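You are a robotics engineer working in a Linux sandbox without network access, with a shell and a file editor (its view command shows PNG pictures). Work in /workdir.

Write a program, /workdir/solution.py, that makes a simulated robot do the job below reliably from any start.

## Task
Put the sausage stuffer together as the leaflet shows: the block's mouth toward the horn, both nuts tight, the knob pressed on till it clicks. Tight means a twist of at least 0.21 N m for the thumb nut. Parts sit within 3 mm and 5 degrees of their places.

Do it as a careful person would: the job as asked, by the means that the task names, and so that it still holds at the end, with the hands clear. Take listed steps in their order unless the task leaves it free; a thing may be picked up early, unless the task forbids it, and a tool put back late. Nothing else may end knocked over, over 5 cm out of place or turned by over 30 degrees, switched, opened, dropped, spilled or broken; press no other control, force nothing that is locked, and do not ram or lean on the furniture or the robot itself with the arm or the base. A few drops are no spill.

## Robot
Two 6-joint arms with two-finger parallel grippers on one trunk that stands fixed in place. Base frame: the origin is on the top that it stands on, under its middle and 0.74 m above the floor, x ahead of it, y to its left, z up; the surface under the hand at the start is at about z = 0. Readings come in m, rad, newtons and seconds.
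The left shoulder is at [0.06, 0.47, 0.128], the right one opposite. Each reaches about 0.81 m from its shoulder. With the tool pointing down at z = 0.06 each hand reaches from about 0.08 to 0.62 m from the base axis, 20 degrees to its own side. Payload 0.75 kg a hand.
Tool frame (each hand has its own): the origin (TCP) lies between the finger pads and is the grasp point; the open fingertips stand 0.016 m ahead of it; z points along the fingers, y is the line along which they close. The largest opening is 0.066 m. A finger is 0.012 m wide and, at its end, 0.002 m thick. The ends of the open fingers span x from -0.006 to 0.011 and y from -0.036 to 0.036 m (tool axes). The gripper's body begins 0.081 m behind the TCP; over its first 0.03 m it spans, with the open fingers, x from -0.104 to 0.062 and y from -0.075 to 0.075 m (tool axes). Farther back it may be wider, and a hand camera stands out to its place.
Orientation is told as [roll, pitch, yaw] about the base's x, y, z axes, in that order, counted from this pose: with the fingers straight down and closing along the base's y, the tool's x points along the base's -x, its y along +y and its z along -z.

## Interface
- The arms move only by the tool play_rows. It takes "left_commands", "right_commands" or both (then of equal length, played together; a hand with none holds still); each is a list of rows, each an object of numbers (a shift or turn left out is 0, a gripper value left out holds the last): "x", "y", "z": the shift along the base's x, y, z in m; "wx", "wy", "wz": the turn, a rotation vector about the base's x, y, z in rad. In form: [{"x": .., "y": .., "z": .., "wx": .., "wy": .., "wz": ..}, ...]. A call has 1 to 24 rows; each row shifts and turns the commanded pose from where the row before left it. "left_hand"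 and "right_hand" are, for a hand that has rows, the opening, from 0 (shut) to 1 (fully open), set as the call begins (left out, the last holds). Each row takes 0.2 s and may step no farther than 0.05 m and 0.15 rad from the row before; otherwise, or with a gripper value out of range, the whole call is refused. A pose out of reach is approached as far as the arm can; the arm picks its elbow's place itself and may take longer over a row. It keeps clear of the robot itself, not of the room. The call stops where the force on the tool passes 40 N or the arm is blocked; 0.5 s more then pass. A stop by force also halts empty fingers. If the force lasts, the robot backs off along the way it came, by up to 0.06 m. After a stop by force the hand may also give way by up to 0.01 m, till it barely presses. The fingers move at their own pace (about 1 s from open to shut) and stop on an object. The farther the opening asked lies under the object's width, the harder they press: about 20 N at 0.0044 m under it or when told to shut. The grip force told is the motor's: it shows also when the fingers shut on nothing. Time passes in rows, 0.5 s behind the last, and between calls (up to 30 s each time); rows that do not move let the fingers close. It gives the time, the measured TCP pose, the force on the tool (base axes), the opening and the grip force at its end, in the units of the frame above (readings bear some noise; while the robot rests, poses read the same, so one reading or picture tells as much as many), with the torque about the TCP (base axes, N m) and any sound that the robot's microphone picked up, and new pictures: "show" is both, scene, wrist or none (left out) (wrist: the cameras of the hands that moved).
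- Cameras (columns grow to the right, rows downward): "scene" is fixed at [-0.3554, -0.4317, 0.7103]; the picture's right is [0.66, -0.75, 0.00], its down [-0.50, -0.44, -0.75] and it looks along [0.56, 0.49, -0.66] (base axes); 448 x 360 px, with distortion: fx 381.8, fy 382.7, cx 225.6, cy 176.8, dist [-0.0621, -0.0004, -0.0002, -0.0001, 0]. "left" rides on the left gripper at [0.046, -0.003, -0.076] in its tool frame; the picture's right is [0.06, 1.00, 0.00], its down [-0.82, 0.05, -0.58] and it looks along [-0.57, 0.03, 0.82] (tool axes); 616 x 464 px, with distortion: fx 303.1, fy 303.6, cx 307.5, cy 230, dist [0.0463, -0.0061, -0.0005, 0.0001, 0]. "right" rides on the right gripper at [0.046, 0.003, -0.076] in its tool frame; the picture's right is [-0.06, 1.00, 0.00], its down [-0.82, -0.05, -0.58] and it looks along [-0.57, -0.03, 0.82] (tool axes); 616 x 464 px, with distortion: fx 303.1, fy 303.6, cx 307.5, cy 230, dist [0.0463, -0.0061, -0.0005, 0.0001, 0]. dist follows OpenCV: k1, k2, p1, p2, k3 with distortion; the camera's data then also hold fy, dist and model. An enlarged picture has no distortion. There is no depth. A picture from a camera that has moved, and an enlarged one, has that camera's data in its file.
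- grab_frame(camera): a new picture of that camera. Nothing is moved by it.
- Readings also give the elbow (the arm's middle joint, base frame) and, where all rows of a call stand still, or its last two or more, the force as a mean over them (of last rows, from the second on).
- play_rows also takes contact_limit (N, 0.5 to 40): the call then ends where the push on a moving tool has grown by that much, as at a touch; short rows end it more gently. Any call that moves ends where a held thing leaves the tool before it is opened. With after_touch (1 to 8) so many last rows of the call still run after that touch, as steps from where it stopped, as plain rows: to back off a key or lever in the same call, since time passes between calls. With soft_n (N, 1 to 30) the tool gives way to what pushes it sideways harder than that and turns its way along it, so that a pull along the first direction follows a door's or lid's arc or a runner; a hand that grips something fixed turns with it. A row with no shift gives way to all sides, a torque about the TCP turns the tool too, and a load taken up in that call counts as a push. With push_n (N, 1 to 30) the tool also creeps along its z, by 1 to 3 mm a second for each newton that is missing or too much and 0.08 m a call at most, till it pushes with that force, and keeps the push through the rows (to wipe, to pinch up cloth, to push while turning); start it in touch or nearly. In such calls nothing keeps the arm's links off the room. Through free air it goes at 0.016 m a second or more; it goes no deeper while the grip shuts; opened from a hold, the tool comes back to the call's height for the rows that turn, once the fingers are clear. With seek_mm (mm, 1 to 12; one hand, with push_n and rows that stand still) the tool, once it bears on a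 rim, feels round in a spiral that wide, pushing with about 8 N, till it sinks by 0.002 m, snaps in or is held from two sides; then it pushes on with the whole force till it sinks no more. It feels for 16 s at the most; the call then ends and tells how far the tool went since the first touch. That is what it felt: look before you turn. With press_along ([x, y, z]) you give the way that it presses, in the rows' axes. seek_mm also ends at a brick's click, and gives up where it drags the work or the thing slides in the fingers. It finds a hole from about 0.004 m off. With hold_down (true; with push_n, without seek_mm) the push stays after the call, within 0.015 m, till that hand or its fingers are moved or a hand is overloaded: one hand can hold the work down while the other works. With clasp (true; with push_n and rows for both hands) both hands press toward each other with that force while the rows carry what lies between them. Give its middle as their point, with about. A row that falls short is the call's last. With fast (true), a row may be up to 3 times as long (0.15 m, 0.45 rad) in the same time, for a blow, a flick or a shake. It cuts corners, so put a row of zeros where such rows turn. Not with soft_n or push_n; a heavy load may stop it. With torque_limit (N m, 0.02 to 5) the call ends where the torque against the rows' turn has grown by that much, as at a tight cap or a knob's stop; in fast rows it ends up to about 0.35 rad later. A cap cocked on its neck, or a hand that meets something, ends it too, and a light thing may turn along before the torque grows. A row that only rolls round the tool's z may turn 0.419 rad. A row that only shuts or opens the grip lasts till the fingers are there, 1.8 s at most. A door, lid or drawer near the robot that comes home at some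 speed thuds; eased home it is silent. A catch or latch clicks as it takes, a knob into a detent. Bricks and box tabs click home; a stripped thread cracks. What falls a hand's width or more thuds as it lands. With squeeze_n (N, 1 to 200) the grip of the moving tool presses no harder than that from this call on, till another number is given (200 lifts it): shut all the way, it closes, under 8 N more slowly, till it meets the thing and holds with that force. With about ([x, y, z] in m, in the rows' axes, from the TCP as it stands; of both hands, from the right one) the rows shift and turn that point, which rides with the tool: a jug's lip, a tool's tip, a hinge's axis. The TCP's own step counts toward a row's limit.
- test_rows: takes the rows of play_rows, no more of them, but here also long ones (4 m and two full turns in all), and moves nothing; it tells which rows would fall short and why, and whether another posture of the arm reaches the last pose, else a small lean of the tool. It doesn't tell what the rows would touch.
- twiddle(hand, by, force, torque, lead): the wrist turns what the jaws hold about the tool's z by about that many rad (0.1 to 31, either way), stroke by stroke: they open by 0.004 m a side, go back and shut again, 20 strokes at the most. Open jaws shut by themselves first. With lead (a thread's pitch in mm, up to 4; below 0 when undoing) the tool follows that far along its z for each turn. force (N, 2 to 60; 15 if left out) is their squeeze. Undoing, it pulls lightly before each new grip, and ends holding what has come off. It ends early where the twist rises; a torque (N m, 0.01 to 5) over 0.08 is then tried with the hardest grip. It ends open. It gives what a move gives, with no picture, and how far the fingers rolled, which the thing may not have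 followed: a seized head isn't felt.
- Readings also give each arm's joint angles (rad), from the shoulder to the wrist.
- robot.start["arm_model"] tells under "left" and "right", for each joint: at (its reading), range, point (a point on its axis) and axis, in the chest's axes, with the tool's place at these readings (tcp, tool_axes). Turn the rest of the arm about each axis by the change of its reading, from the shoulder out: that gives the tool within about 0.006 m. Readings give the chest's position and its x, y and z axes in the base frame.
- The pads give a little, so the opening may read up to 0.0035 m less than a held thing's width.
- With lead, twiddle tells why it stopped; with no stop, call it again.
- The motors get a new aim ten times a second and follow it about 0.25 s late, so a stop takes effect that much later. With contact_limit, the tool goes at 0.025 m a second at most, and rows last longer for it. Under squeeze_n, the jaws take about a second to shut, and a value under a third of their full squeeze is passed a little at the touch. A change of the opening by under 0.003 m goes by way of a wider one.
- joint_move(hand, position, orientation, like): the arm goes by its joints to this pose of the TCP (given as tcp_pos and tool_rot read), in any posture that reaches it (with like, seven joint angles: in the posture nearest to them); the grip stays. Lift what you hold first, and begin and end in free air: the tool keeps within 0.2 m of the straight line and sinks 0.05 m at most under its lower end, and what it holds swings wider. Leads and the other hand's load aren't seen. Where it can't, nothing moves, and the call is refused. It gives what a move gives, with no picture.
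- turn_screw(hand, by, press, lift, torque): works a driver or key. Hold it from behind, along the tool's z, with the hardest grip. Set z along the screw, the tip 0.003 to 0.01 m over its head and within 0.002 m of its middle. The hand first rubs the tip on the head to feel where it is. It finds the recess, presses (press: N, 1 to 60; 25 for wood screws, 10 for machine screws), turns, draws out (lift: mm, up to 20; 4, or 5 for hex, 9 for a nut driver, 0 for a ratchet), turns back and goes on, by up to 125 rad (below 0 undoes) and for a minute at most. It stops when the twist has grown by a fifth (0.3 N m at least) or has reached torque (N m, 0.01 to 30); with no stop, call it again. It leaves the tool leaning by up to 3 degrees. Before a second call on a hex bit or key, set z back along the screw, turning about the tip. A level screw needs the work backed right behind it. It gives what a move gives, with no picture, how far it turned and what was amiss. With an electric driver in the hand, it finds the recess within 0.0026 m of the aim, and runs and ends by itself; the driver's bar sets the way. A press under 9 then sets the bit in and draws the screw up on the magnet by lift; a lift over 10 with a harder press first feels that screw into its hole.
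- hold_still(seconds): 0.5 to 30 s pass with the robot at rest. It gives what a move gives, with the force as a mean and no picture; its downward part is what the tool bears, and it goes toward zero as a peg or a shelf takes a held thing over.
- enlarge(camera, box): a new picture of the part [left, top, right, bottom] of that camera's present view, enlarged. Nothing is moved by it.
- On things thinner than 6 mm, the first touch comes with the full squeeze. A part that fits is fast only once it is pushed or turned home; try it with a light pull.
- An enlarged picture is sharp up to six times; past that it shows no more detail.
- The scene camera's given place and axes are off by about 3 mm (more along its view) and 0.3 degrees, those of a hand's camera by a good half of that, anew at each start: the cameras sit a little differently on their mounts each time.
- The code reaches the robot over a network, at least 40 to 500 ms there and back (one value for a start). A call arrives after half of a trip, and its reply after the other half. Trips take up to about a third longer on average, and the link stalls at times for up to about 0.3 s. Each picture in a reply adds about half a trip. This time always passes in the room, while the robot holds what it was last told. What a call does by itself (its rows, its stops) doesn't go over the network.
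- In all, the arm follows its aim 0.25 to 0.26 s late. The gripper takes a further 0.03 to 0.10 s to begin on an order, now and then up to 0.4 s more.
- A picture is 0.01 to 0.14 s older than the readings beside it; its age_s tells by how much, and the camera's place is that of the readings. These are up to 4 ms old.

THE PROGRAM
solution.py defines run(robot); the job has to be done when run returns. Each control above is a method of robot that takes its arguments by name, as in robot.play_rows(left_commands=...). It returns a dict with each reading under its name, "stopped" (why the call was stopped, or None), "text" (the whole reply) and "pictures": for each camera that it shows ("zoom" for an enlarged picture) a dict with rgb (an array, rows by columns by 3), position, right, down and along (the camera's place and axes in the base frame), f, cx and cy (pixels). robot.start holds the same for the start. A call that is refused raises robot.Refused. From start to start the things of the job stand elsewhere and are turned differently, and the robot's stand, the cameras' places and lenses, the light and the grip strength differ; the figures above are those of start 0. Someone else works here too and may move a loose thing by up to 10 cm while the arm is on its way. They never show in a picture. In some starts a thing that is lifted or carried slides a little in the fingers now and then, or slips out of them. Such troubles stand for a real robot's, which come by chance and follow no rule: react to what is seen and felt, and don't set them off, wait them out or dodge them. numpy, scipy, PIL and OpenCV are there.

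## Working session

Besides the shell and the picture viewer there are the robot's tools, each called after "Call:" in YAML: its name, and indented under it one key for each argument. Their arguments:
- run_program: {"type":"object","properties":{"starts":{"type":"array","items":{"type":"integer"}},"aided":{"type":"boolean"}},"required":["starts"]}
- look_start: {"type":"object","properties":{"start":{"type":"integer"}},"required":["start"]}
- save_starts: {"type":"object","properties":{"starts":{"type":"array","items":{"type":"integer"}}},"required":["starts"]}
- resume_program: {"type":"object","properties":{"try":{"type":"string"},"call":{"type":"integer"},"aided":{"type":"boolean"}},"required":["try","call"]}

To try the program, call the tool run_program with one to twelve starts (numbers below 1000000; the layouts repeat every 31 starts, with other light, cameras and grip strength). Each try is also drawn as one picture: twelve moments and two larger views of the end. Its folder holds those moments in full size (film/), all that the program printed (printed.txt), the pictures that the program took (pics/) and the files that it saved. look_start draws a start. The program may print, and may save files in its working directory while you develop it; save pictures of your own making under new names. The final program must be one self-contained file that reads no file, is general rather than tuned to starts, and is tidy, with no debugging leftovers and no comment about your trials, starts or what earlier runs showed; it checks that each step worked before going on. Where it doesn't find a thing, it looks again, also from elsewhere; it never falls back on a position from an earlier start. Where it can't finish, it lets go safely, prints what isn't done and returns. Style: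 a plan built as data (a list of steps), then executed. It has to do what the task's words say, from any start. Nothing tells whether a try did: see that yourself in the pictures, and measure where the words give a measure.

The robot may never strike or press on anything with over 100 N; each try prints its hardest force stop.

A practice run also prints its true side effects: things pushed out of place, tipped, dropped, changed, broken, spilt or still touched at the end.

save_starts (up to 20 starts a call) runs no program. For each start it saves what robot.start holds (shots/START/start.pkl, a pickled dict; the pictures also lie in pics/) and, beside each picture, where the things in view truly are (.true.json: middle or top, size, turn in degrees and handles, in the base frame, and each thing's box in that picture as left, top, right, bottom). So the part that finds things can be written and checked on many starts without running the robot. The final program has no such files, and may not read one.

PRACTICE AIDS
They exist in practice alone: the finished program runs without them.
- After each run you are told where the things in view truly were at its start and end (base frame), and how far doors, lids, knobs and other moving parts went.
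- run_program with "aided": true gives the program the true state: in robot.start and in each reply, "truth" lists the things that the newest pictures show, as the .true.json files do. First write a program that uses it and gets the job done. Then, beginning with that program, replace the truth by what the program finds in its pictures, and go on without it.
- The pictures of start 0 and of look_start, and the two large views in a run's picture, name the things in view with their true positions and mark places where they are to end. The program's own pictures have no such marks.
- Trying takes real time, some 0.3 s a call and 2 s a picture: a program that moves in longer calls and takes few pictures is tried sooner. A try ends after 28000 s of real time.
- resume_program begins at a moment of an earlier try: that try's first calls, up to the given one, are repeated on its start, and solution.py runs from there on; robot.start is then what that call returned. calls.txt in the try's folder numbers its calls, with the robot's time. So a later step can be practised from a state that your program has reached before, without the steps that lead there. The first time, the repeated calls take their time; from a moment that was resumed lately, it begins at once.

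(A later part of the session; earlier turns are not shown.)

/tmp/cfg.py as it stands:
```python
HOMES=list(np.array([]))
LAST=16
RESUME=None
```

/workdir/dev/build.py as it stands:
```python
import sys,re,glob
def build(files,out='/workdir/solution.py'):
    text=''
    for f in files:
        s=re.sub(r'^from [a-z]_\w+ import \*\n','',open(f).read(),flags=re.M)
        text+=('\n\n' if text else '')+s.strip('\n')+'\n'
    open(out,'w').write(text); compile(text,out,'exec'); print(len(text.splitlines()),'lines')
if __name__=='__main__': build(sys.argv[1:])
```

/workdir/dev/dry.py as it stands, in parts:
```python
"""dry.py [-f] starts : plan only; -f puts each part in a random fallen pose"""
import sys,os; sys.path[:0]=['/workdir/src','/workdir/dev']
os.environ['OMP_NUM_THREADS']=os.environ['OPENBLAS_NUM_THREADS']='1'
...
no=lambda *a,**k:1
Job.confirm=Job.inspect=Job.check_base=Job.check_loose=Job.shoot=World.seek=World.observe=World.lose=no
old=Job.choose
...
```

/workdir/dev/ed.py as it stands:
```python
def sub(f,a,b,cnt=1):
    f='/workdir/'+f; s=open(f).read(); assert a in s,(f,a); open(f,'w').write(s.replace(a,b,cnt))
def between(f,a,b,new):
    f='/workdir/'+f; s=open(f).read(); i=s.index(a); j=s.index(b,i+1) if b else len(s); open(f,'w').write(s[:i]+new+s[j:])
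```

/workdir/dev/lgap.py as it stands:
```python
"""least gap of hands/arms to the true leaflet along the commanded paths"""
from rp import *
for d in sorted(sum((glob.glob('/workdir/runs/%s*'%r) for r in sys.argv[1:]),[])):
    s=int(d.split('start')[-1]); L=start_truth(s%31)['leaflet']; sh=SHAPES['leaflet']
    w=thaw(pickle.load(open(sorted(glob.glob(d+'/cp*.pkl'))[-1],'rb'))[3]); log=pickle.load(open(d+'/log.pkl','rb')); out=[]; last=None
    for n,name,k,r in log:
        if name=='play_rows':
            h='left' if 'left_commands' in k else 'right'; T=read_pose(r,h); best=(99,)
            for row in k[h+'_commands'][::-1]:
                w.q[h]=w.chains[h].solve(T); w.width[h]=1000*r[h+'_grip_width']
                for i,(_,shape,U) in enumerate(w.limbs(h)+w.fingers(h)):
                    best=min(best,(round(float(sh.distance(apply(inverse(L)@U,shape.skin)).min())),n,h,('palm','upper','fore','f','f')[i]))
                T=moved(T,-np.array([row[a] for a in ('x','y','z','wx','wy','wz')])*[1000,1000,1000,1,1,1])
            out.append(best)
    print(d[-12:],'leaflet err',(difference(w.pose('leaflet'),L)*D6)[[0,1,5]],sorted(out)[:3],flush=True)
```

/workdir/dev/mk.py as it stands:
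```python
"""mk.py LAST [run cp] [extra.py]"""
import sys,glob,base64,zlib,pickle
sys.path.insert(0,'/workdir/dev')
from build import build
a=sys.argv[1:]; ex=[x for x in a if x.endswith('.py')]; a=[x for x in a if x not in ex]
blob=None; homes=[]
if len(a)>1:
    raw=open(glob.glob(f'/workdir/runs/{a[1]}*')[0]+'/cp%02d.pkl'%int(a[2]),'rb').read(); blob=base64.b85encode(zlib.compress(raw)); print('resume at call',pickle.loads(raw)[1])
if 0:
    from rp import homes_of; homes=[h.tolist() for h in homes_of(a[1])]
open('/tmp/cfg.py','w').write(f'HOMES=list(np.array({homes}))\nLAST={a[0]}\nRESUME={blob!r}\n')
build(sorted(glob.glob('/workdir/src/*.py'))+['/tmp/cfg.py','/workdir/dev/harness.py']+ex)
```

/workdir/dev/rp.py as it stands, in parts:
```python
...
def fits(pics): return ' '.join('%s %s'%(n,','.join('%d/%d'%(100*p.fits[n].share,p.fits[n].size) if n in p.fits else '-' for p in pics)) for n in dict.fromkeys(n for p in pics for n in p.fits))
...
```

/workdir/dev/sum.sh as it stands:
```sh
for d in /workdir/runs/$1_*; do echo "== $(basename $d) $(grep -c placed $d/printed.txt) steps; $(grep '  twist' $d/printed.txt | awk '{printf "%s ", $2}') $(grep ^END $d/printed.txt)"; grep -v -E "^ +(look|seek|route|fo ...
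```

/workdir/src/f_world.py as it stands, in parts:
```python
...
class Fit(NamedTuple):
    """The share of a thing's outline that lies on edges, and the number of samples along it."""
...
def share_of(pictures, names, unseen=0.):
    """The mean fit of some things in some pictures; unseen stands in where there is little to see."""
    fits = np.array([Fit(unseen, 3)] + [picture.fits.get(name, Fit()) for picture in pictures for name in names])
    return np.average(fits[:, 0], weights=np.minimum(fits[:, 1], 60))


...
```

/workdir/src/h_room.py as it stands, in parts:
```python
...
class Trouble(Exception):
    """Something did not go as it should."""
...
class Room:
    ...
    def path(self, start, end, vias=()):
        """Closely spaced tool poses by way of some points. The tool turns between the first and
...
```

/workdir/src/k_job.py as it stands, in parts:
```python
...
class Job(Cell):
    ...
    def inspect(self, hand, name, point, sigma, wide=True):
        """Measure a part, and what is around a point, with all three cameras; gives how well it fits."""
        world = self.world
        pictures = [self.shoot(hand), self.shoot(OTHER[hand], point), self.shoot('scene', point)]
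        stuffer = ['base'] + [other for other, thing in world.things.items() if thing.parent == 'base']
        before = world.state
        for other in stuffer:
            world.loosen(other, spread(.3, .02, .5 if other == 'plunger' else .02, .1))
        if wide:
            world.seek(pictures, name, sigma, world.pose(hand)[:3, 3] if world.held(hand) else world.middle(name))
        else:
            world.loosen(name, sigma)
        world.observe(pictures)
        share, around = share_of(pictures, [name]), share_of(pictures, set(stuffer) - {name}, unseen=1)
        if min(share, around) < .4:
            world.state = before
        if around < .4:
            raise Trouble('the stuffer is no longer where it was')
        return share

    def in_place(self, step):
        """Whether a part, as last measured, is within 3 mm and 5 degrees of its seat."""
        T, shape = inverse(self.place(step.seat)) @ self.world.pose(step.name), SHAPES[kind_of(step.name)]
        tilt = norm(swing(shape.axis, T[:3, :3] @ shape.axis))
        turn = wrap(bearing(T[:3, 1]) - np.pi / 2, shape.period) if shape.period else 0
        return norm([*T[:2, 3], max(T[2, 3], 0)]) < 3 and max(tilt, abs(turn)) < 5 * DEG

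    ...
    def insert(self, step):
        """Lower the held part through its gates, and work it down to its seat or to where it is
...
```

```bash
cd /workdir/dev && cat > /tmp/e2.py <<'EOF'
import sys; sys.path.insert(0,'/workdir/dev')
from ed import *
between('src/k_job.py','''        share, around = share_of(pictures, [name]), share_of(pictures, set(stuffer) - {name}, unseen=1)''','''    def in_place(self, step):''','''        others = [other for other in stuffer if other != name]
        gone = ['stuffer'] if share_of(pictures, others, unseen=1) < .4 else [
            other for other in others if share_of(pictures, [other]) < .3
            and sum(picture.fits.get(other, Fit()).size for picture in pictures) > 150]
        if gone or share_of(pictures, [name]) < .4:
            world.state = before
        if gone:
            raise Trouble(f'the {gone[0]} is no longer where it was')
        return share_of(pictures, [name])

''')
sub('dev/dry.py','Job.confirm=Job.inspect=','Job.measure_hold=Job.confirm=Job.inspect=')
EOF
python3 /tmp/e2.py; cd /workdir; (timeout 560 python3 dev/dry.py 0 1 2 3 4 5 6 7 8 9 > /tmp/d1.txt 2>&1 &  timeout 560 python3 dev/dry.py 10 11 12 13 14 15 16 17 18 19 > /tmp/d2.txt 2>&1; wait); cat /tmp/d1.txt /tmp/d2.txt
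```

```text
START 0 [213.   30.5   0. ] -104 14
    blo l40/0=6 hor r0/0=3 bar l0/0=0 plu l-5/0=0 lid l0/0=7 sle r-5/0=1 sle r50/1=12 bar r-10/0=5 bus r-15/0=33 nut r0/0=4 nut r-25/0=9 kno r-15/0=1 
START 1 [202.4  22.3   0. ] -70 14
    blo l-30/0=10 hor r0/0=3 bar l0/0=0 plu l-5/0=0 lid l0/0=7 sle r-5/0=1 sle r-25/2=9 bar r-10/0=5 bus r-15/0=34 nut r0/0=4 nut r-20/0=8 kno r-15/0=1 
START 2 [157.4  -0.4   0. ] -85 14
    blo l-30/0=10 hor r0/0=3 bar l0/0=0 plu l-5/0=0 lid l0/0=8 sle r5/0=1 sle r15/0=4 bar r0/0=4 bus r-5/0=33 nut r0/0=4 nut r-15/0=6 kno r-5/0=1 
START 3 [217.1  30.2   0. ] -102 14
    blo l35/0=7 hor r0/0=3 bar l0/0=0 plu l-5/0=0 lid l0/0=7 sle r-5/0=1 sle r-30/3=12 bar r-15/0=5 bus r-15/0=33 nut r0/0=4 nut r-25/0=9 kno r-15/0=1 
START 4 [189.5   1.6   0. ] -88 14
    blo l-30/0=10 hor r0/0=3 bar l0/0=0 plu l-10/0=0 lid l-5/0=9 sle r5/0=1 sle r20/0=5 bar r-5/0=4 bus r-5/0=33 nut r0/0=4 nut r-15/0=6 kno r-10/0=1 
START 5 [183.5  32.4   0. ] -92 14
    blo l-30/0=10 hor r0/0=3 bar l0/0=0 plu l0/0=0 lid l0/0=7 sle r-5/0=1 sle r35/2=11 bar r-10/0=5 bus r-15/0=33 nut r0/0=4 nut r-20/0=8 kno r-15/0=1 
START 6 [214.3  45.9   0. ] -81 14
    blo l-30/0=10 hor r0/0=3 bar l0/0=0 plu l0/0=0 lid l0/0=7 sle r-5/0=1 sle r-35/2=11 bar r-15/0=6 bus r-20/0=34 nut r0/0=4 nut r-25/0=9 kno r-20/0=1 
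START 7 [170.5  43.    0. ] -93 14
    blo l-30/0=10 hor r0/0=3 bar l0/0=0 plu l0/0=0 lid l0/0=7 sle r-5/0=1 sle r-50/1=12 bar r-15/0=6 bus r-15/0=33 nut r0/0=4 nut r-25/0=9 kno r-15/0=1 
START 8 [180.4  14.7   0. ] -97 14
    blo l-30/0=10 hor r0/0=3 bar l0/0=0 plu l-5/0=0 lid l0/0=7 sle r5/0=1 sle r-20/2=10 bar r-5/0=4 bus r-10/0=33 nut r0/0=4 nut r-15/0=7 kno r-10/0=1 
START 10 [208.6   9.7   0. ] -72 14
    blo l-30/0=10 hor r0/0=3 bar l0/0=0 plu l-10/0=0 lid l0/0=8 sle r-5/0=1 sle r20/0=5 bar r-10/0=5 bus r-10/0=33 nut r0/0=4 nut r-15/0=6 kno r-10/0=1 
START 11 [221.4   9.3   0. ] -83 14
    blo l-30/0=10 hor r0/0=3 bar l0/0=0 plu l-10/0=0 lid l-5/0=9 sle r-5/0=1 sle r20/0=6 bar r-10/0=5 bus r-10/0=33 nut r0/0=4 nut r-20/0=8 kno r-10/0=1 
START 12 [177.4  33.3   0. ] -70 14
    blo l-25/0=13 hor r0/0=3 bar l0/0=0 plu l0/0=0 lid l0/0=7 sle r-5/0=1 sle r25/1=9 bar r-10/0=5 bus r-15/0=34 nut r0/0=4 nut r-20/0=8 kno r-15/0=1 
START 13 [213.3  -2.9   0. ] -99 14
    blo l-25/0=13 hor r0/0=3 bar l0/0=0 plu l-10/0=0 lid l-5/0=10 sle r5/0=1 sle r-20/2=8 bar r-5/0=4 bus r-5/0=33 nut r0/0=4 nut r-15/0=6 kno r-10/0=1 
START 14 [204.3  11.4   0. ] -98 14
    blo l-30/0=10 hor r0/0=3 bar l0/0=0 plu l-10/0=0 lid l0/0=8 sle r-5/0=1 sle r-20/2=11 bar r-5/0=5 bus r-10/0=33 nut r0/0=4 nut r-20/0=8 kno r-10/0=1 
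START 15 [194.    7.1   0. ] -126 14
    blo l40/0=6 hor r0/0=3 bar l0/0=0 plu l-10/0=0 lid l0/0=8 sle r5/0=1 sle r20/0=5 bar r-5/0=4 bus r-10/0=33 nut r0/0=4 nut r-15/0=6 kno r-10/0=1 
START 16 [198.4  44.4   0. ] -95 14
    blo l-25/0=13 hor r0/0=3 bar l0/0=0 plu l0/0=0 lid l0/0=7 sle r-5/0=1 sle r50/1=11 bar r-15/0=6 bus r-15/0=34 nut r0/0=4 nut r-25/0=9 kno r-20/0=1 
START 17 [202.5  30.7   0. ] -91 14
    blo l-30/0=10 hor r0/0=3 bar l0/0=0 plu l-5/0=0 lid l0/0=7 sle r-5/0=1 sle r25/1=10 bar r-10/0=5 bus r-15/0=33 nut r0/0=4 nut r-20/0=8 kno r-15/0=1 
START 18 [210.6  21.7   0. ] -72 14
    blo l-30/0=10 hor r0/0=3 bar l0/0=0 plu l-5/0=0 lid l0/0=7 sle r-5/0=1 sle r-30/1=7 bar r-10/0=5 bus r-15/0=34 nut r0/0=4 nut r-20/0=8 kno r-15/0=1 
```

```bash
cd /workdir && python3 dev/mk.py 16 && awk 'length>120{print FILENAME": "FNR}' src/*.py
```

```text
2517 lines
```

Call:
run_program:
  starts: [405,434,444,38,96,629,639,654,669,688]

```text
start 405: the program ran to its end; ended at 1080 s after 739 calls; force stops 0; side effects: none; picture: runs/040_start405/film.png
truly, at the start (base frame, m): stuffer base middle [0.139, -0.002, 0.1], turned -85.0 degrees; outlet block middle [0.075, 0.215, 0.031], turned 0.0 degrees; stuffing horn middle [0.06, -0.219, 0.027], turned -2.0 degrees; stuffer barrel middle [0.202, 0.325, 0.06], turned -90.0 degrees; plunger middle [0.202, 0.215, 0.098], turned -90.0 degrees; barrel lid middle [0.08, 0.325, 0.023], turned -90.0 degrees; spacer sleeve middle [0.24, -0.158, 0.04], turned -92.0 degrees; spacer sleeve middle [0.237, -0.223, 0.04], turned -92.0 degrees; cross bar middle [0.115, -0.228, 0.024], turned -92.0 degrees; guide bush middle [0.234, -0.293, 0.021], turned -92.0 degrees; thumb nut middle [0.18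, -0.156, 0.019], turned 88.0 degrees; thumb nut middle [0.177, -0.221, 0.019], turned 88.0 degrees; palm knob middle [0.171, -0.29, 0.031], turned 88.0 degrees; sausage stuffer leaflet middle [0.408, 0.006, 0.133], turned -94.0 degrees; blue dish cloth middle [0.331, -0.522, 0.019], its own corners [[0.221, -0.568, 0.006], [0.315, -0.485, 0.001], [0.454, -0.451, 0.001], [0.329, -0.577, 0.001]], 34% lying open; fittings board middle [0.151, -0.229, 0.014], turned -92.0 degrees
truly, at the end (base frame, m): stuffer base middle [0.147, 0.006, 0.1], turned -86.0 degrees; outlet block middle [0.166, 0.007, 0.037], turned -86.0 degrees; stuffing horn middle [0.099, 0.004, 0.035], turned -86.0 degrees; stuffer barrel middle [0.166, 0.008, 0.1], turned -133.0 degrees; plunger middle [0.166, 0.009, 0.146], turned -101.0 degrees; barrel lid middle [0.166, 0.009, 0.157], turned -86.0 degrees; spacer sleeve middle [0.161, 0.071, 0.14], turned 122.0 degrees; spacer sleeve middle [0.17, -0.056, 0.14], turned -72.0 degrees; cross bar middle [0.166, 0.009, 0.177], turned -86.0 degrees; guide bush middle [0.166, 0.009, 0.184], turned -31.0 degrees; thumb nut middle [0.161, 0.071, 0.192], turned 25.0 degrees; thumb nut middle [0.17, -0.056, 0.192], turned 85.0 degrees; palm knob middle [0.166, 0.009, 0.239], turned 106.0 degrees; fittings board middle [0.151, -0.23, 0.014], turned -92.0 degrees; sausage stuffer leaflet middle [0.408, 0.006, 0.133], turned -94.0 degrees; barrel board middle [0.14, 0.27, 0.005], turned -90.0 degrees

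start 434: the program ran to its end; ended at 934 s after 677 calls; force stops 0; side effects: none; picture: runs/040_start434/film.png
truly, at the start (base frame, m): stuffer base middle [0.195, 0.035, 0.1], turned -104.0 degrees; outlet block middle [0.075, 0.215, 0.031], turned 0.0 degrees; stuffing horn middle [0.071, -0.249, 0.027], turned 7.0 degrees; stuffer barrel middle [0.202, 0.325, 0.06], turned -90.0 degrees; plunger middle [0.202, 0.215, 0.098], turned -90.0 degrees; barrel lid middle [0.08, 0.325, 0.023], turned -90.0 degrees; spacer sleeve middle [0.238, -0.158, 0.04], turned -83.0 degrees; spacer sleeve middle [0.246, -0.223, 0.04], turned -83.0 degrees; cross bar middle [0.127, -0.248, 0.024], turned -83.0 degrees; guide bush middle [0.255, -0.292, 0.021], turned -83.0 degrees; thumb nut middle [0.178, -0.166, 0.019], turned 97.0 degrees; thumb nut middle [0.186, -0.23, 0.019], turned 97.0 degrees; palm knob middle [0.192, -0.3, 0.031], turned 97.0 degrees; sausage stuffer leaflet middle [0.414, 0.072, 0.133], turned -91.0 degrees; fittings board middle [0.163, -0.244, 0.014], turned -83.0 degrees; barrel board middle [0.14, 0.27, 0.005], turned -90.0 degrees
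truly, at the end (base frame, m): stuffer base middle [0.196, 0.035, 0.1], turned -104.0 degrees; outlet block middle [0.214, 0.031, 0.037], turned -104.0 degrees; stuffing horn middle [0.149, 0.047, 0.035], turned -104.0 degrees; stuffer barrel middle [0.213, 0.031, 0.1], turned -101.0 degrees; plunger middle [0.212, 0.031, 0.146], turned -103.0 degrees; barrel lid middle [0.213, 0.031, 0.157], turned -73.0 degrees; spacer sleeve middle [0.228, 0.093, 0.14], turned -131.0 degrees; spacer sleeve middle [0.198, -0.032, 0.14], turned -56.0 degrees; cross bar middle [0.213, 0.031, 0.177], turned -104.0 degrees; guide bush middle [0.213, 0.031, 0.184], turned -58.0 degrees; thumb nut middle [0.229, 0.093, 0.192], turned 64.0 degrees; thumb nut middle [0.198, -0.031, 0.192], turned 75.0 degrees; palm knob middle [0.212, 0.031, 0.239], turned 114.0 degrees; sausage stuffer leaflet middle [0.414, 0.072, 0.133], turned -91.0 degrees; fittings board middle [0.163, -0.244, 0.014], turned -83.0 degrees; barrel board middle [0.14, 0.27, 0.005], turned -90.0 degrees

start 444: the program ran to its end; ended at 1022 s after 703 calls; force stops 0; side effects: none; picture: runs/040_start444/film.png
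truly, at the start (base frame, m): stuffer base middle [0.191, 0.004, 0.1], turned -72.0 degrees; outlet block middle [0.075, 0.215, 0.031], turned 0.0 degrees; stuffing horn middle [0.063, -0.228, 0.027], turned 2.0 degrees; stuffer barrel middle [0.202, 0.325, 0.06], turned -90.0 degrees; plunger middle [0.202, 0.215, 0.098], turned -90.0 degrees; barrel lid middle [0.08, 0.325, 0.023], turned -90.0 degrees; spacer sleeve middle [0.238, -0.154, 0.04], turned -88.0 degrees; spacer sleeve middle [0.24, -0.219, 0.04], turned -88.0 degrees; cross bar middle [0.119, -0.233, 0.024], turned -88.0 degrees; guide bush middle [0.242, -0.289, 0.021], turned -88.0 degrees; thumb nut middle [0.178, -0.156, 0.019], turned 92.0 degrees; thumb nut middle [0.18, -0.221, 0.019], turned 92.0 degrees; palm knob middle [0.179, -0.291, 0.031], turned 92.0 degrees; sausage stuffer leaflet middle [0.409, 0.002, 0.133], turned -88.0 degrees; fittings board middle [0.155, -0.232, 0.014], turned -88.0 degrees; blue dish cloth middle [0.331, -0.522, 0.019], its own corners [[0.221, -0.568, 0.006], [0.315, -0.485, 0.001], [0.454, -0.451, 0.001], [0.329, -0.577, 0.001]], 34% lying open
truly, at the end (base frame, m): stuffer base middle [0.191, 0.004, 0.1], turned -72.0 degrees; outlet block middle [0.209, 0.01, 0.037], turned -72.0 degrees; stuffing horn middle [0.146, -0.011, 0.035], turned -72.0 degrees; stuffer barrel middle [0.209, 0.009, 0.1], turned -102.0 degrees; plunger middle [0.209, 0.009, 0.146], turned -102.0 degrees; barrel lid middle [0.209, 0.01, 0.157], turned 48.0 degrees; spacer sleeve middle [0.188, 0.07, 0.14], turned -117.0 degrees; spacer sleeve middle [0.228, -0.051, 0.14], turned -69.0 degrees; cross bar middle [0.209, 0.01, 0.177], turned -72.0 degrees; guide bush middle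 [0.209, 0.009, 0.184], turned -27.0 degrees; thumb nut middle [0.189, 0.07, 0.192], turned 13.0 degrees; thumb nut middle [0.228, -0.052, 0.192], turned 71.0 degrees; palm knob middle [0.209, 0.009, 0.239], turned 109.0 degrees; sausage stuffer leaflet middle [0.409, 0.002, 0.133], turned -88.0 degrees; fittings board middle [0.155, -0.232, 0.014], turned -88.0 degrees; barrel board middle [0.14, 0.27, 0.005], turned -90.0 degrees

start 38: the program ran to its end; ended at 1031 s after 709 calls; force stops 0; side effects: none; picture: runs/040_start38/film.png
truly, at the start (base frame, m): stuffer base middle [0.152, 0.044, 0.1], turned -93.0 degrees; outlet block middle [0.075, 0.215, 0.031], turned 0.0 degrees; stuffing horn middle [0.056, -0.243, 0.027], turned 4.0 degrees; stuffer barrel middle [0.202, 0.325, 0.06], turned -90.0 degrees; plunger middle [0.202, 0.215, 0.098], turned -90.0 degrees; barrel lid middle [0.08, 0.325, 0.023], turned -90.0 degrees; spacer sleeve middle [0.228, -0.162, 0.04], turned -86.0 degrees; spacer sleeve middle [0.233, -0.227, 0.04], turned -86.0 degrees; cross bar middle [0.113, -0.245, 0.024], turned -86.0 degrees; guide bush middle [0.238, -0.297, 0.021], turned -86.0 degrees; thumb nut middle [0.168, -0.166, 0.019], turned 94.0 degrees; thumb nut middle [0.173, -0.231, 0.019], turned 94.0 degrees; palm knob middle [0.175, -0.301, 0.031], turned 94.0 degrees; sausage stuffer leaflet middle [0.402, 0.033, 0.133], turned -87.0 degrees; barrel board middle [0.14, 0.27, 0.005], turned -90.0 degrees; fittings board middle [0.149, -0.243, 0.014], turned -86.0 degrees
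truly, at the end (base frame, m): stuffer base middle [0.152, 0.044, 0.1], turned -93.0 degrees; outlet block middle [0.171, 0.043, 0.037], turned -93.0 degrees; stuffing horn middle [0.105, 0.048, 0.035], turned -93.0 degrees; stuffer barrel middle [0.171, 0.043, 0.1], turned -107.0 degrees; plunger middle [0.172, 0.044, 0.146], turned -109.0 degrees; barrel lid middle [0.172, 0.044, 0.157], turned -78.0 degrees; spacer sleeve middle [0.174, 0.107, 0.14], turned -30.0 degrees; spacer sleeve middle [0.167, -0.021, 0.14], turned -64.0 degrees; cross bar middle [0.172, 0.044, 0.177], turned -93.0 degrees; guide bush middle [0.172, 0.043, 0.184], turned -33.0 degrees; thumb nut middle [0.174, 0.107, 0.192], turned 52.0 degrees; thumb nut middle [0.167, -0.021, 0.192], turned 24.0 degrees; palm knob middle [0.172, 0.044, 0.239], turned 106.0 degrees; sausage stuffer leaflet middle [0.402, 0.033, 0.133], turned -87.0 degrees; barrel board middle [0.14, 0.27, 0.005], turned -90.0 degrees; fittings board middle [0.149, -0.243, 0.014], turned -86.0 degrees

start 96: the program ran to its end; ended at 970 s after 691 calls; force stops 0; side effects: none; picture: runs/040_start96/film.png
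truly, at the start (base frame, m): stuffer base middle [0.199, 0.034, 0.1], turned -102.0 degrees; outlet block middle [0.075, 0.215, 0.031], turned 0.0 degrees; stuffing horn middle [0.061, -0.196, 0.027], turned -11.0 degrees; stuffer barrel middle [0.202, 0.325, 0.06], turned -90.0 degrees; plunger middle [0.202, 0.215, 0.098], turned -90.0 degrees; barrel lid middle [0.08, 0.325, 0.023], turned -90.0 degrees; spacer sleeve middle [0.248, -0.162, 0.04], turned -101.0 degrees; spacer sleeve middle [0.236, -0.226, 0.04], turned -101.0 degrees; cross bar middle [0.115, -0.213, 0.024], turned -101.0 degrees; guide bush middle [0.222, -0.295, 0.021], turned -101.0 degrees; thumb nut middle [0.189, -0.151, 0.019], turned 79.0 degrees; thumb nut middle [0.177, -0.215, 0.019], turned 79.0 degrees; palm knob middle [0.161, -0.283, 0.031], turned 79.0 degrees; sausage stuffer leaflet middle [0.423, -0.036, 0.133], turned -88.0 degrees; blue dish cloth middle [0.331, -0.522, 0.019], its own corners [[0.221, -0.568, 0.006], [0.315, -0.485, 0.001], [0.454, -0.451, 0.001], [0.329, -0.577, 0.001]], 34% lying open; fittings board middle [0.15, -0.22, 0.014], turned -101.0 degrees
truly, at the end (base frame, m): stuffer base middle [0.199, 0.033, 0.1], turned -102.0 degrees; outlet block middle [0.218, 0.029, 0.037], turned -102.0 degrees; stuffing horn middle [0.152, 0.043, 0.035], turned -102.0 degrees; stuffer barrel middle [0.218, 0.029, 0.1], turned -100.0 degrees; plunger middle [0.219, 0.03, 0.146], turned -102.0 degrees; barrel lid middle [0.219, 0.029, 0.157], turned -87.0 degrees; spacer sleeve middle [0.231, 0.092, 0.14], turned -61.0 degrees; spacer sleeve middle [0.204, -0.033, 0.14], turned -84.0 degrees; cross bar middle [0.218, 0.03, 0.177], turned -102.0 degrees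; guide bush middle [0.219, 0.03, 0.184], turned -39.0 degrees; thumb nut middle [0.203, -0.033, 0.192], turned 75.0 degrees; thumb nut middle [0.231, 0.092, 0.192], turned -16.0 degrees; palm knob middle [0.219, 0.03, 0.239], turned 98.0 degrees; sausage stuffer leaflet middle [0.423, -0.036, 0.133], turned -88.0 degrees; fittings board middle [0.15, -0.22, 0.014], turned -101.0 degrees; barrel board middle [0.14, 0.27, 0.005], turned -90.0 degrees

start 629: the program ran to its end; ended at 945 s after 664 calls; force stops 0; side effects: none; picture: runs/040_start629/film.png
truly, at the start (base frame, m): stuffer base middle [0.174, 0.025, 0.1], turned -112.0 degrees; outlet block middle [0.075, 0.215, 0.031], turned 0.0 degrees; stuffing horn middle [0.062, -0.231, 0.027], turned 2.0 degrees; stuffer barrel middle [0.202, 0.325, 0.06], turned -90.0 degrees; plunger middle [0.202, 0.215, 0.098], turned -90.0 degrees; barrel lid middle [0.08, 0.325, 0.023], turned -90.0 degrees; spacer sleeve middle [0.237, -0.156, 0.04], turned -88.0 degrees; spacer sleeve middle [0.239, -0.221, 0.04], turned -88.0 degrees; cross bar middle [0.119, -0.235, 0.024], turned -88.0 degrees; guide bush middle [0.242, -0.291, 0.021], turned -88.0 degrees; thumb nut middle [0.177, -0.158, 0.019], turned 92.0 degrees; thumb nut middle [0.179, -0.223, 0.019], turned 92.0 degrees; palm knob middle [0.179, -0.293, 0.031], turned 92.0 degrees; sausage stuffer leaflet middle [0.408, -0.058, 0.133], turned -91.0 degrees; fittings board middle [0.155, -0.234, 0.014], turned -88.0 degrees; blue dish cloth middle [0.331, -0.522, 0.019], its own corners [[0.221, -0.568, 0.006], [0.315, -0.485, 0.001], [0.454, -0.451, 0.001], [0.329, -0.577, 0.001]], 34% lying open
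truly, at the end (base frame, m): stuffer base middle [0.174, 0.025, 0.1], turned -112.0 degrees; outlet block middle [0.19, 0.018, 0.037], turned -112.0 degrees; stuffing horn middle [0.129, 0.044, 0.035], turned -112.0 degrees; stuffer barrel middle [0.191, 0.017, 0.1], turned -110.0 degrees; plunger middle [0.19, 0.017, 0.146], turned -98.0 degrees; barrel lid middle [0.19, 0.017, 0.157], turned -82.0 degrees; spacer sleeve middle [0.215, 0.077, 0.14], turned 165.0 degrees; spacer sleeve middle [0.166, -0.041, 0.14], turned -68.0 degrees; cross bar middle [0.19, 0.018, 0.177], turned -112.0 degrees; guide bush middle [0.19, 0.017, 0.184], turned -69.0 degrees; thumb nut middle [0.215, 0.078, 0.192], turned 124.0 degrees; thumb nut middle [0.166, -0.041, 0.192], turned 17.0 degrees; palm knob middle [0.19, 0.017, 0.239], turned 115.0 degrees; barrel board middle [0.14, 0.27, 0.005], turned -90.0 degrees; fittings board middle [0.155, -0.234, 0.014], turned -88.0 degrees; sausage stuffer leaflet middle [0.408, -0.058, 0.133], turned -91.0 degrees

start 639: the program ran to its end; ended at 1095 s after 703 calls; force stops 0; side effects: none; picture: runs/040_start639/film.png
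truly, at the start (base frame, m): stuffer base middle [0.207, 0.038, 0.1], turned -107.0 degrees; outlet block middle [0.078, 0.22, 0.031], turned 1.0 degrees; stuffing horn middle [0.059, -0.23, 0.027], turned 3.0 degrees; stuffer barrel middle [0.202, 0.333, 0.06], turned -89.0 degrees; plunger middle [0.205, 0.223, 0.098], turned -89.0 degrees; barrel lid middle [0.081, 0.33, 0.023], turned -89.0 degrees; spacer sleeve middle [0.232, -0.154, 0.04], turned -87.0 degrees; spacer sleeve middle [0.235, -0.219, 0.04], turned -87.0 degrees; cross bar middle [0.115, -0.234, 0.024], turned -87.0 degrees; guide bush middle [0.238, -0.289, 0.021], turned -87.0 degrees; thumb nut middle [0.172, -0.157, 0.019], turned 93.0 degrees; thumb nut middle [0.175, -0.222, 0.019], turned 93.0 degrees; palm knob middle [0.176, -0.292, 0.031], turned 93.0 degrees; sausage stuffer leaflet middle [0.424, 0.073, 0.133], turned -89.0 degrees; barrel board middle [0.142, 0.276, 0.005], turned -89.0 degrees; fittings board middle [0.151, -0.233, 0.014], turned -87.0 degrees
truly, at the end (base frame, m): stuffer base middle [0.207, 0.038, 0.1], turned -108.0 degrees; outlet block middle [0.225, 0.033, 0.037], turned -107.0 degrees; stuffing horn middle [0.161, 0.053, 0.035], turned -107.0 degrees; stuffer barrel middle [0.225, 0.032, 0.1], turned -122.0 degrees; plunger middle [0.225, 0.033, 0.146], turned -91.0 degrees; barrel lid middle [0.225, 0.033, 0.157], turned -79.0 degrees; spacer sleeve middle [0.244, 0.094, 0.14], turned 59.0 degrees; spacer sleeve middle [0.205, -0.028, 0.14], turned -73.0 degrees; cross bar middle [0.224, 0.033, 0.177], turned -108.0 degrees; guide bush middle [0.225, 0.034, 0.184], turned -46.0 degrees; thumb nut middle [0.244, 0.094, 0.192], turned -22.0 degrees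; thumb nut middle [0.205, -0.028, 0.192], turned 82.0 degrees; palm knob middle [0.225, 0.033, 0.239], turned 105.0 degrees; sausage stuffer leaflet middle [0.424, 0.073, 0.133], turned -89.0 degrees; fittings board middle [0.15, -0.234, 0.014], turned -87.0 degrees; barrel board middle [0.142, 0.276, 0.005], turned -89.0 degrees

start 654: the program ran to its end; ended at 980 s after 679 calls; force stops 0; side effects: none; picture: runs/040_start654/film.png
truly, at the start (base frame, m): stuffer base middle [0.199, 0.034, 0.1], turned -102.0 degrees; outlet block middle [0.075, 0.215, 0.031], turned 0.0 degrees; stuffing horn middle [0.061, -0.196, 0.027], turned -11.0 degrees; stuffer barrel middle [0.202, 0.325, 0.06], turned -90.0 degrees; plunger middle [0.202, 0.215, 0.098], turned -90.0 degrees; barrel lid middle [0.08, 0.325, 0.023], turned -90.0 degrees; spacer sleeve middle [0.248, -0.162, 0.04], turned -101.0 degrees; spacer sleeve middle [0.236, -0.226, 0.04], turned -101.0 degrees; cross bar middle [0.115, -0.213, 0.024], turned -101.0 degrees; guide bush middle [0.223, -0.295, 0.021], turned -101.0 degrees; thumb nut middle [0.189, -0.151, 0.019], turned 79.0 degrees; thumb nut middle [0.177, -0.215, 0.019], turned 79.0 degrees; palm knob middle [0.161, -0.283, 0.031], turned 79.0 degrees; sausage stuffer leaflet middle [0.423, -0.036, 0.133], turned -88.0 degrees; fittings board middle [0.15, -0.22, 0.014], turned -101.0 degrees; barrel board middle [0.14, 0.27, 0.005], turned -90.0 degrees
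truly, at the end (base frame, m): stuffer base middle [0.199, 0.034, 0.1], turned -102.0 degrees; outlet block middle [0.217, 0.03, 0.037], turned -102.0 degrees; stuffing horn middle [0.153, 0.044, 0.035], turned -102.0 degrees; stuffer barrel middle [0.218, 0.03, 0.1], turned -100.0 degrees; plunger middle [0.218, 0.031, 0.146], turned -102.0 degrees; barrel lid middle [0.218, 0.031, 0.157], turned -86.0 degrees; spacer sleeve middle [0.23, 0.092, 0.14], turned -103.0 degrees; spacer sleeve middle [0.204, -0.033, 0.14], turned -83.0 degrees; cross bar middle [0.218, 0.031, 0.177], turned -102.0 degrees; guide bush middle [0.218, 0.031, 0.184], turned -57.0 degrees; thumb nut middle [0.23, 0.092, 0.192], turned 2.0 degrees; thumb nut middle [0.203, -0.033, 0.192], turned -1.0 degrees; palm knob middle [0.218, 0.031, 0.239], turned 97.0 degrees; sausage stuffer leaflet middle [0.423, -0.036, 0.133], turned -88.0 degrees; fittings board middle [0.15, -0.22, 0.014], turned -101.0 degrees; barrel board middle [0.14, 0.27, 0.005], turned -90.0 degrees

start 669: the program ran to its end; ended at 988 s after 704 calls; force stops 0; side effects: none; picture: runs/040_start669/film.png
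truly, at the start (base frame, m): stuffer base middle [0.193, 0.016, 0.1], turned -72.0 degrees; outlet block middle [0.075, 0.215, 0.031], turned 0.0 degrees; stuffing horn middle [0.053, -0.24, 0.027], turned 4.0 degrees; stuffer barrel middle [0.202, 0.325, 0.06], turned -90.0 degrees; plunger middle [0.202, 0.215, 0.098], turned -90.0 degrees; barrel lid middle [0.08, 0.325, 0.023], turned -90.0 degrees; spacer sleeve middle [0.224, -0.158, 0.04], turned -86.0 degrees; spacer sleeve middle [0.229, -0.223, 0.04], turned -86.0 degrees; cross bar middle [0.109, -0.242, 0.024], turned -86.0 degrees; guide bush middle [0.234, -0.292, 0.021], turned -86.0 degrees; thumb nut middle [0.164, -0.162, 0.019], turned 94.0 degrees; thumb nut middle [0.169, -0.227, 0.019], turned 94.0 degrees; palm knob middle [0.171, -0.297, 0.031], turned 94.0 degrees; sausage stuffer leaflet middle [0.417, -0.104, 0.133], turned -88.0 degrees; fittings board middle [0.145, -0.239, 0.014], turned -86.0 degrees; barrel board middle [0.14, 0.27, 0.005], turned -90.0 degrees
truly, at the end (base frame, m): stuffer base middle [0.193, 0.016, 0.1], turned -72.0 degrees; outlet block middle [0.21, 0.022, 0.037], turned -72.0 degrees; stuffing horn middle [0.147, 0.002, 0.035], turned -72.0 degrees; stuffer barrel middle [0.21, 0.021, 0.1], turned -117.0 degrees; plunger middle [0.21, 0.022, 0.146], turned -102.0 degrees; barrel lid middle [0.21, 0.022, 0.157], turned -83.0 degrees; spacer sleeve middle [0.19, 0.083, 0.14], turned 153.0 degrees; spacer sleeve middle [0.23, -0.039, 0.14], turned -66.0 degrees; cross bar middle [0.211, 0.022, 0.177], turned 108.0 degrees; guide bush middle [0.21, 0.022, 0.184], turned -29.0 degrees; thumb nut middle [0.19, 0.083, 0.192], turned 69.0 degrees; thumb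 nut middle [0.23, -0.039, 0.192], turned 75.0 degrees; palm knob middle [0.21, 0.022, 0.239], turned -116.0 degrees; sausage stuffer leaflet middle [0.417, -0.104, 0.133], turned -88.0 degrees; barrel board middle [0.14, 0.27, 0.005], turned -90.0 degrees; fittings board middle [0.144, -0.24, 0.014], turned -86.0 degrees

start 688: the program ran to its end; ended at 1150 s after 702 calls; force stops 0; side effects: none; picture: runs/040_start688/film.png
truly, at the start (base frame, m): stuffer base middle [0.196, 0.044, 0.1], turned -81.0 degrees; outlet block middle [0.075, 0.215, 0.031], turned 0.0 degrees; stuffing horn middle [0.064, -0.233, 0.027], turned 4.0 degrees; stuffer barrel middle [0.202, 0.325, 0.06], turned -90.0 degrees; plunger middle [0.202, 0.215, 0.098], turned -90.0 degrees; barrel lid middle [0.08, 0.325, 0.023], turned -90.0 degrees; spacer sleeve middle [0.236, -0.152, 0.04], turned -86.0 degrees; spacer sleeve middle [0.24, -0.217, 0.04], turned -86.0 degrees; cross bar middle [0.12, -0.235, 0.024], turned -86.0 degrees; guide bush middle [0.245, -0.287, 0.021], turned -86.0 degrees; thumb nut middle [0.176, -0.156, 0.019], turned 94.0 degrees; thumb nut middle [0.18, -0.221, 0.019], turned 94.0 degrees; palm knob middle [0.182, -0.291, 0.031], turned 94.0 degrees; sausage stuffer leaflet middle [0.413, 0.033, 0.133], turned -92.0 degrees; blue dish cloth middle [0.331, -0.522, 0.019], its own corners [[0.221, -0.568, 0.006], [0.315, -0.485, 0.001], [0.454, -0.451, 0.001], [0.329, -0.576, 0.001]], 34% lying open; fittings board middle [0.156, -0.233, 0.014], turned -86.0 degrees
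truly, at the end (base frame, m): stuffer base middle [0.197, 0.043, 0.1], turned -82.0 degrees; outlet block middle [0.215, 0.046, 0.037], turned -82.0 degrees; stuffing horn middle [0.149, 0.037, 0.035], turned -82.0 degrees; stuffer barrel middle [0.215, 0.045, 0.1], turned -127.0 degrees; plunger middle [0.215, 0.045, 0.146], turned -97.0 degrees; barrel lid middle [0.215, 0.045, 0.157], turned -79.0 degrees; spacer sleeve middle [0.206, 0.109, 0.14], turned 144.0 degrees; spacer sleeve middle [0.224, -0.017, 0.14], turned -68.0 degrees; cross bar middle [0.215, 0.046, 0.177], turned -82.0 degrees; guide bush middle [0.215, 0.045, 0.184], turned -18.0 degrees; thumb nut middle [0.224, -0.017, 0.192], turned 20.0 degrees; thumb nut middle [0.205, 0.109, 0.192], turned 47.0 degrees; palm knob middle [0.215, 0.045, 0.239], turned 127.0 degrees; sausage stuffer leaflet middle [0.413, 0.033, 0.133], turned -92.0 degrees; barrel board middle [0.14, 0.27, 0.005], turned -90.0 degrees; fittings board middle [0.155, -0.234, 0.014], turned -86.0 degrees
```

```bash
cd /workdir && bash dev/sum.sh 040 170 12; cd dev; python3 lgap.py 040
```

```text
== 040_start38 15 steps; 0.4 0.38  END t 1028.0 cpu 259
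== 040_start405 15 steps; 0.38 0.38  END t 1076.4 cpu 266
== 040_start434 15 steps; 0.41 0.37  END t 931.5 cpu 255
== 040_start444 15 steps; 0.4 0.4  END t 1019.7 cpu 268
== 040_start629 15 steps; 0.41 0.39  END t 943.3 cpu 237
== 040_start639 15 steps; 0.42 0.38  END t 1091.6 cpu 250
fit lid: the lid is no longer where it was
fit bush: the lid is no longer where it was
== 040_start654 15 steps; 0.42 0.38  END t 977.8 cpu 243
== 040_start669 15 steps; 0.38 0.37  END t 985.6 cpu 273
      ! 652 play_rows ['heard: thud', 'stopped in row 10 (right hand): the held thing left the tool; the commanded pose is now the measured one'] 
press knob: the knob has slipped out of the fingers
    identify True knob [0.5 -0.8 0.3 151.6 -52.7 13.5]
== 040_start688 15 steps; 0.39 0.38  END t 1146.9 cpu 270
      ! 651 play_rows ['stopped in row 8 (right hand): the held thing left the tool; the commanded pose is now the measured one'] 
press knob: the knob has slipped out of the fingers
    identify True knob [0.8 -0.6 0.2 260.4 -363.8 11.8]
== 040_start96 15 steps; 0.38 0.41  END t 967.2 cpu 253
/040_start38 leaflet err [3.7 1.3 0.7] [(47, 2, 'left', 'palm'), (65, 80, 'left', 'palm'), (65, 81, 'left', 'palm')]
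040_start405 leaflet err [8.7 8.3 0.5] [(39, 291, 'right', 'palm'), (39, 293, 'right', 'palm'), (39, 294, 'right', 'palm')]
040_start434 leaflet err [6.7 7.6 0.6] [(16, 265, 'right', 'palm'), (21, 268, 'right', 'palm'), (23, 275, 'right', 'palm')]
040_start444 leaflet err [-0.2 1.9 0.5] [(27, 296, 'right', 'palm'), (28, 298, 'right', 'palm'), (28, 299, 'right', 'palm')]
040_start629 leaflet err [3.6 -1.5 -0.4] [(27, 259, 'right', 'palm'), (28, 256, 'right', 'palm'), (28, 258, 'right', 'palm')]
040_start639 leaflet err [-1.0 1.8 1.1] [(23, 310, 'right', 'palm'), (29, 307, 'right', 'palm'), (29, 308, 'right', 'palm')]
040_start654 leaflet err [1.5 3.2 -0.1] [(47, 2, 'left', 'palm'), (69, 266, 'right', 'palm'), (69, 267, 'right', 'palm')]
040_start669 leaflet err [-1.4 2.6 0.1] [(44, 68, 'left', 'palm'), (44, 69, 'left', 'palm'), (44, 70, 'left', 'palm')]
040_start688 leaflet err [-3.5 0.2 -0.8] [(38, 259, 'right', 'palm'), (38, 261, 'right', 'palm'), (40, 68, 'left', 'palm')]
/040_start96 leaflet err [4.3 4.5 0.5] [(55, 14, 'right', 'palm'), (85, 289, 'right', 'f'), (85, 290, 'right', 'f')]
```

```bash
cd /workdir && grep -v -E "^ +(route|follow)" runs/040_start639/printed.txt | awk '/STEP 5/,/STEP 6/' | cut -c1-250 | head -24; echo ......; grep -v -E "^ +(route)" runs/040_start639/printed.txt | awk '/STEP 9/,/STEP 10/' | cut -c1-300 | head -70
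```

```text
STEP 5 fit lid
    look 177 s base 64/82 block 44/3 barrel 60/60 plunger 69/16 horn 52/17
    grasp tilt 0 [0.0 0.0 21.0] open 52 goal 0  left tries 0 cpu 2
    grasp tilt 5 [0.0 0.0 21.0] open 52 goal 0  left tries 1 cpu 3
    seek lid -0.0 [0.0 0.0 0.0 0.0 0.0 0.0]
    look 182 l base 96/53 lid 1/222 horn 34/4
fit lid: the lid is no longer where it was
      grip 184 52.2 52.2 0.1
    look 185 s base 73/269 block 39/11 barrel 72/180 plunger 87/64 horn 61/53
    seek lid 0.3 [-2.7 -2.6 -3.7 -1.7 2.3 -0.0]
    look 188 lrs base 96/53,90/200,80/164 barrel -,77/142,74/119 plunger -,97/83,93/80 horn 24/6,62/12,- lid -,14/150,11/129
    seek lid 0.05 [0.0 0.0 0.0 0.0 0.0 0.0]
    look 191 lrs base 99/53,83/64,92/42 barrel -,-,96/32 plunger -,99/69,89/42 horn 32/6,-,- lid -,10/270,10/259
    seek lid 0.33 [-2.6 1.1 -4.9 1.0 2.6 -0.0]
    look 194 lrs base 97/53,90/185,78/151 barrel -,73/142,47/108 plunger -,99/83,94/80 horn 37/7,-,- lid -,18/156,25/172
    look 197 l 
    look 198 l 
    look 199 s base 69/90 block 45/3 barrel 60/60 plunger 79/21 horn 52/17
    look 201 r base 81/160 block 50/4 barrel 74/148 plunger 86/57 horn 45/13
    grasp tilt 0 [0.0 0.0 21.0] open 52 goal 0  left tries 2 cpu 2
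    seek lid 0.86 [-0.4 -0.5 -0.0 -0.0 0.0 -0.0]
    look 204 l base 82/133 block 24/19 barrel 84/35 horn 53/58
    seek lid 0.86 [-0.1 -0.1 -0.1 -0.0 -0.0 0.0]
    look 206 l base 91/71 block 4/15 horn 59/36
......
STEP 9 fit bush
    look 350 s base 68/60 block 50/3 barrel 84/22 plunger 61/11 horn 53/17 sleeve 1 93/8 sleeve 2 82/1 bar 63/28 lid 73/10
    grasp tilt -15 [-0.0 -0.0 20.0] open 48 goal 0  right tries 0 cpu 2
      follow 351 err [-0.2 1.0 1.5 -0.2 -0.1 0.0] w 47.7
    seek bush 0.94 [-0.2 -0.1 -0.0 0.0 0.0 -0.0]
    look 353 r 
      follow 354 err [-1.1 0.9 -0.6 0.2 -0.1 0.0] w 47.7
    seek bush 0.89 [0.0 0.1 -0.3 -0.0 0.0 -0.0]
    look 355 r 
      nudge 356 z 40.0 err [-0.2 -0.4 -0.2] F [-4.9 -5.9 -1.1] w 47.7
      grip 357 0 29.3 20.9
      follow 358 err [-0.2 -0.6 -1.6 -0.2 -0.1 -0.1] w 29.1
    seek bush 0.9 [1.7 0.1 -0.6 -0.3 -0.7 0.0]
    look 359 r bush 80/113
    seek bush 0.88 [0.7 -0.1 0.5 0.2 -0.2 0.0]
    seek bush 0.89 [0.7 -0.0 -0.5 -0.2 -0.6 0.0]
    look 359 r bush 80/113
    look 360 s base 78/186 block 33/11 barrel 71/67 plunger 95/33 horn 61/53 sleeve 1 99/24 sleeve 2 99/3 bar 81/102 lid 90/30
      follow 361 err [-0.2 -2.2 -2.6 -0.1 0.0 -0.0] w 29.1
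      follow 362 err [-0.8 1.8 0.2 0.1 -0.3 0.1] w 29.1
    seek bush 0.72 [-0.2 -0.5 0.7 -0.6 -0.1 0.0]
    look 365 rls base 99/12,75/48,60/19 plunger 99/29,91/80,90/62 sleeve 2 -,-,99/6 bar 97/93,97/133,90/98 bush 80/114,78/83,72/96 lid 99/58,-,98/9
      nudge 366 z 268.6 err [-0.9 1.1 1.1] F [8.0 24.7 10.9] w 29.1
      nudge 367 z 267.2 err [-0.1 0.6 -0.3] F [7.9 24.2 10.3] w 29.1
      push  368 z 258.3 err [0.4 -0.5 -0.1] F [7.7 24.1 8.6] w 29.1
    lowered, left -0.1
      push  369 z 246.8 err [0.7 -0.5 -2.5] F [2.6 8.1 6.4] w 29.1
      push  370 z 239.2 err [-0.4 -0.6 1.4] F [7.5 22.9 8.0] w 29.1
      push  371 z 231.1 err [0.0 0.6 0.9] F [7.4 22.7 7.0] w 29.1
      push  372 z 222.2 err [-0.1 0.1 0.1] F [6.7 20.6 6.8] w 29.1
      push  373 z 217.9 err [0.0 0.3 0.8] F [6.3 21.6 6.1] w 29.1
    lowered, left 0.8
      nudge 374 z 216.0 err [-0.3 0.2 -0.1] F [6.5 21.2 6.3] w 29.1
      push  375 z 207.0 err [0.2 0.3 -0.1] F [5.4 20.7 5.5] w 29.1
    lowered, left -0.1
      push  376 z 203.6 err [0.1 0.2 5.4] F [6.5 18.9 6.7] w 29.1
      push  377 z 203.3 err [0.4 0.4 5.2] F [2.2 5.5 11.2] w 29.1
      push  378 z 203.1 err [0.2 0.7 8.2] F [5.0 8.8 16.6] w 29.1
    lowered, left 5.0
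      grip 380 41.8 42.2 0.1
      follow 381 err [-0.2 -0.7 0.4 0.2 -0.1 -0.0] w 42.2
    seek bush 0.81 [-0.2 -0.4 0.6 -0.0 0.1 0.0]
    look 384 rls base 87/30,82/60,71/24 barrel 57/9,76/90,83/29 plunger 85/45,46/62,76/52 horn 90/23,-,- sleeve 1 -,99/71,99/1 sleeve 2 -,87/60,99/6 bar 96/117,98/258,91/145 bush 85/64,82/93,86/70 lid 36/73,12/38,33/60
fit bush: the lid is no longer where it was
      grip 386 42.2 42.2 0.1
      follow 387 err [-0.2 -0.1 0.3 -0.2 0.1 -0.0] w 42.2
    look 388 s base 79/182 block 34/11 barrel 71/67 plunger 16/26 horn 63/53 sleeve 1 99/24 sleeve 2 99/3 bar 78/83 bush 85/29 lid 27/30
  placed bush [-2.2 -0.8 171.0]
CHECKPOINT 10 call 388 t 604.9 cpu 178
STEP 10 fit nut 1
```

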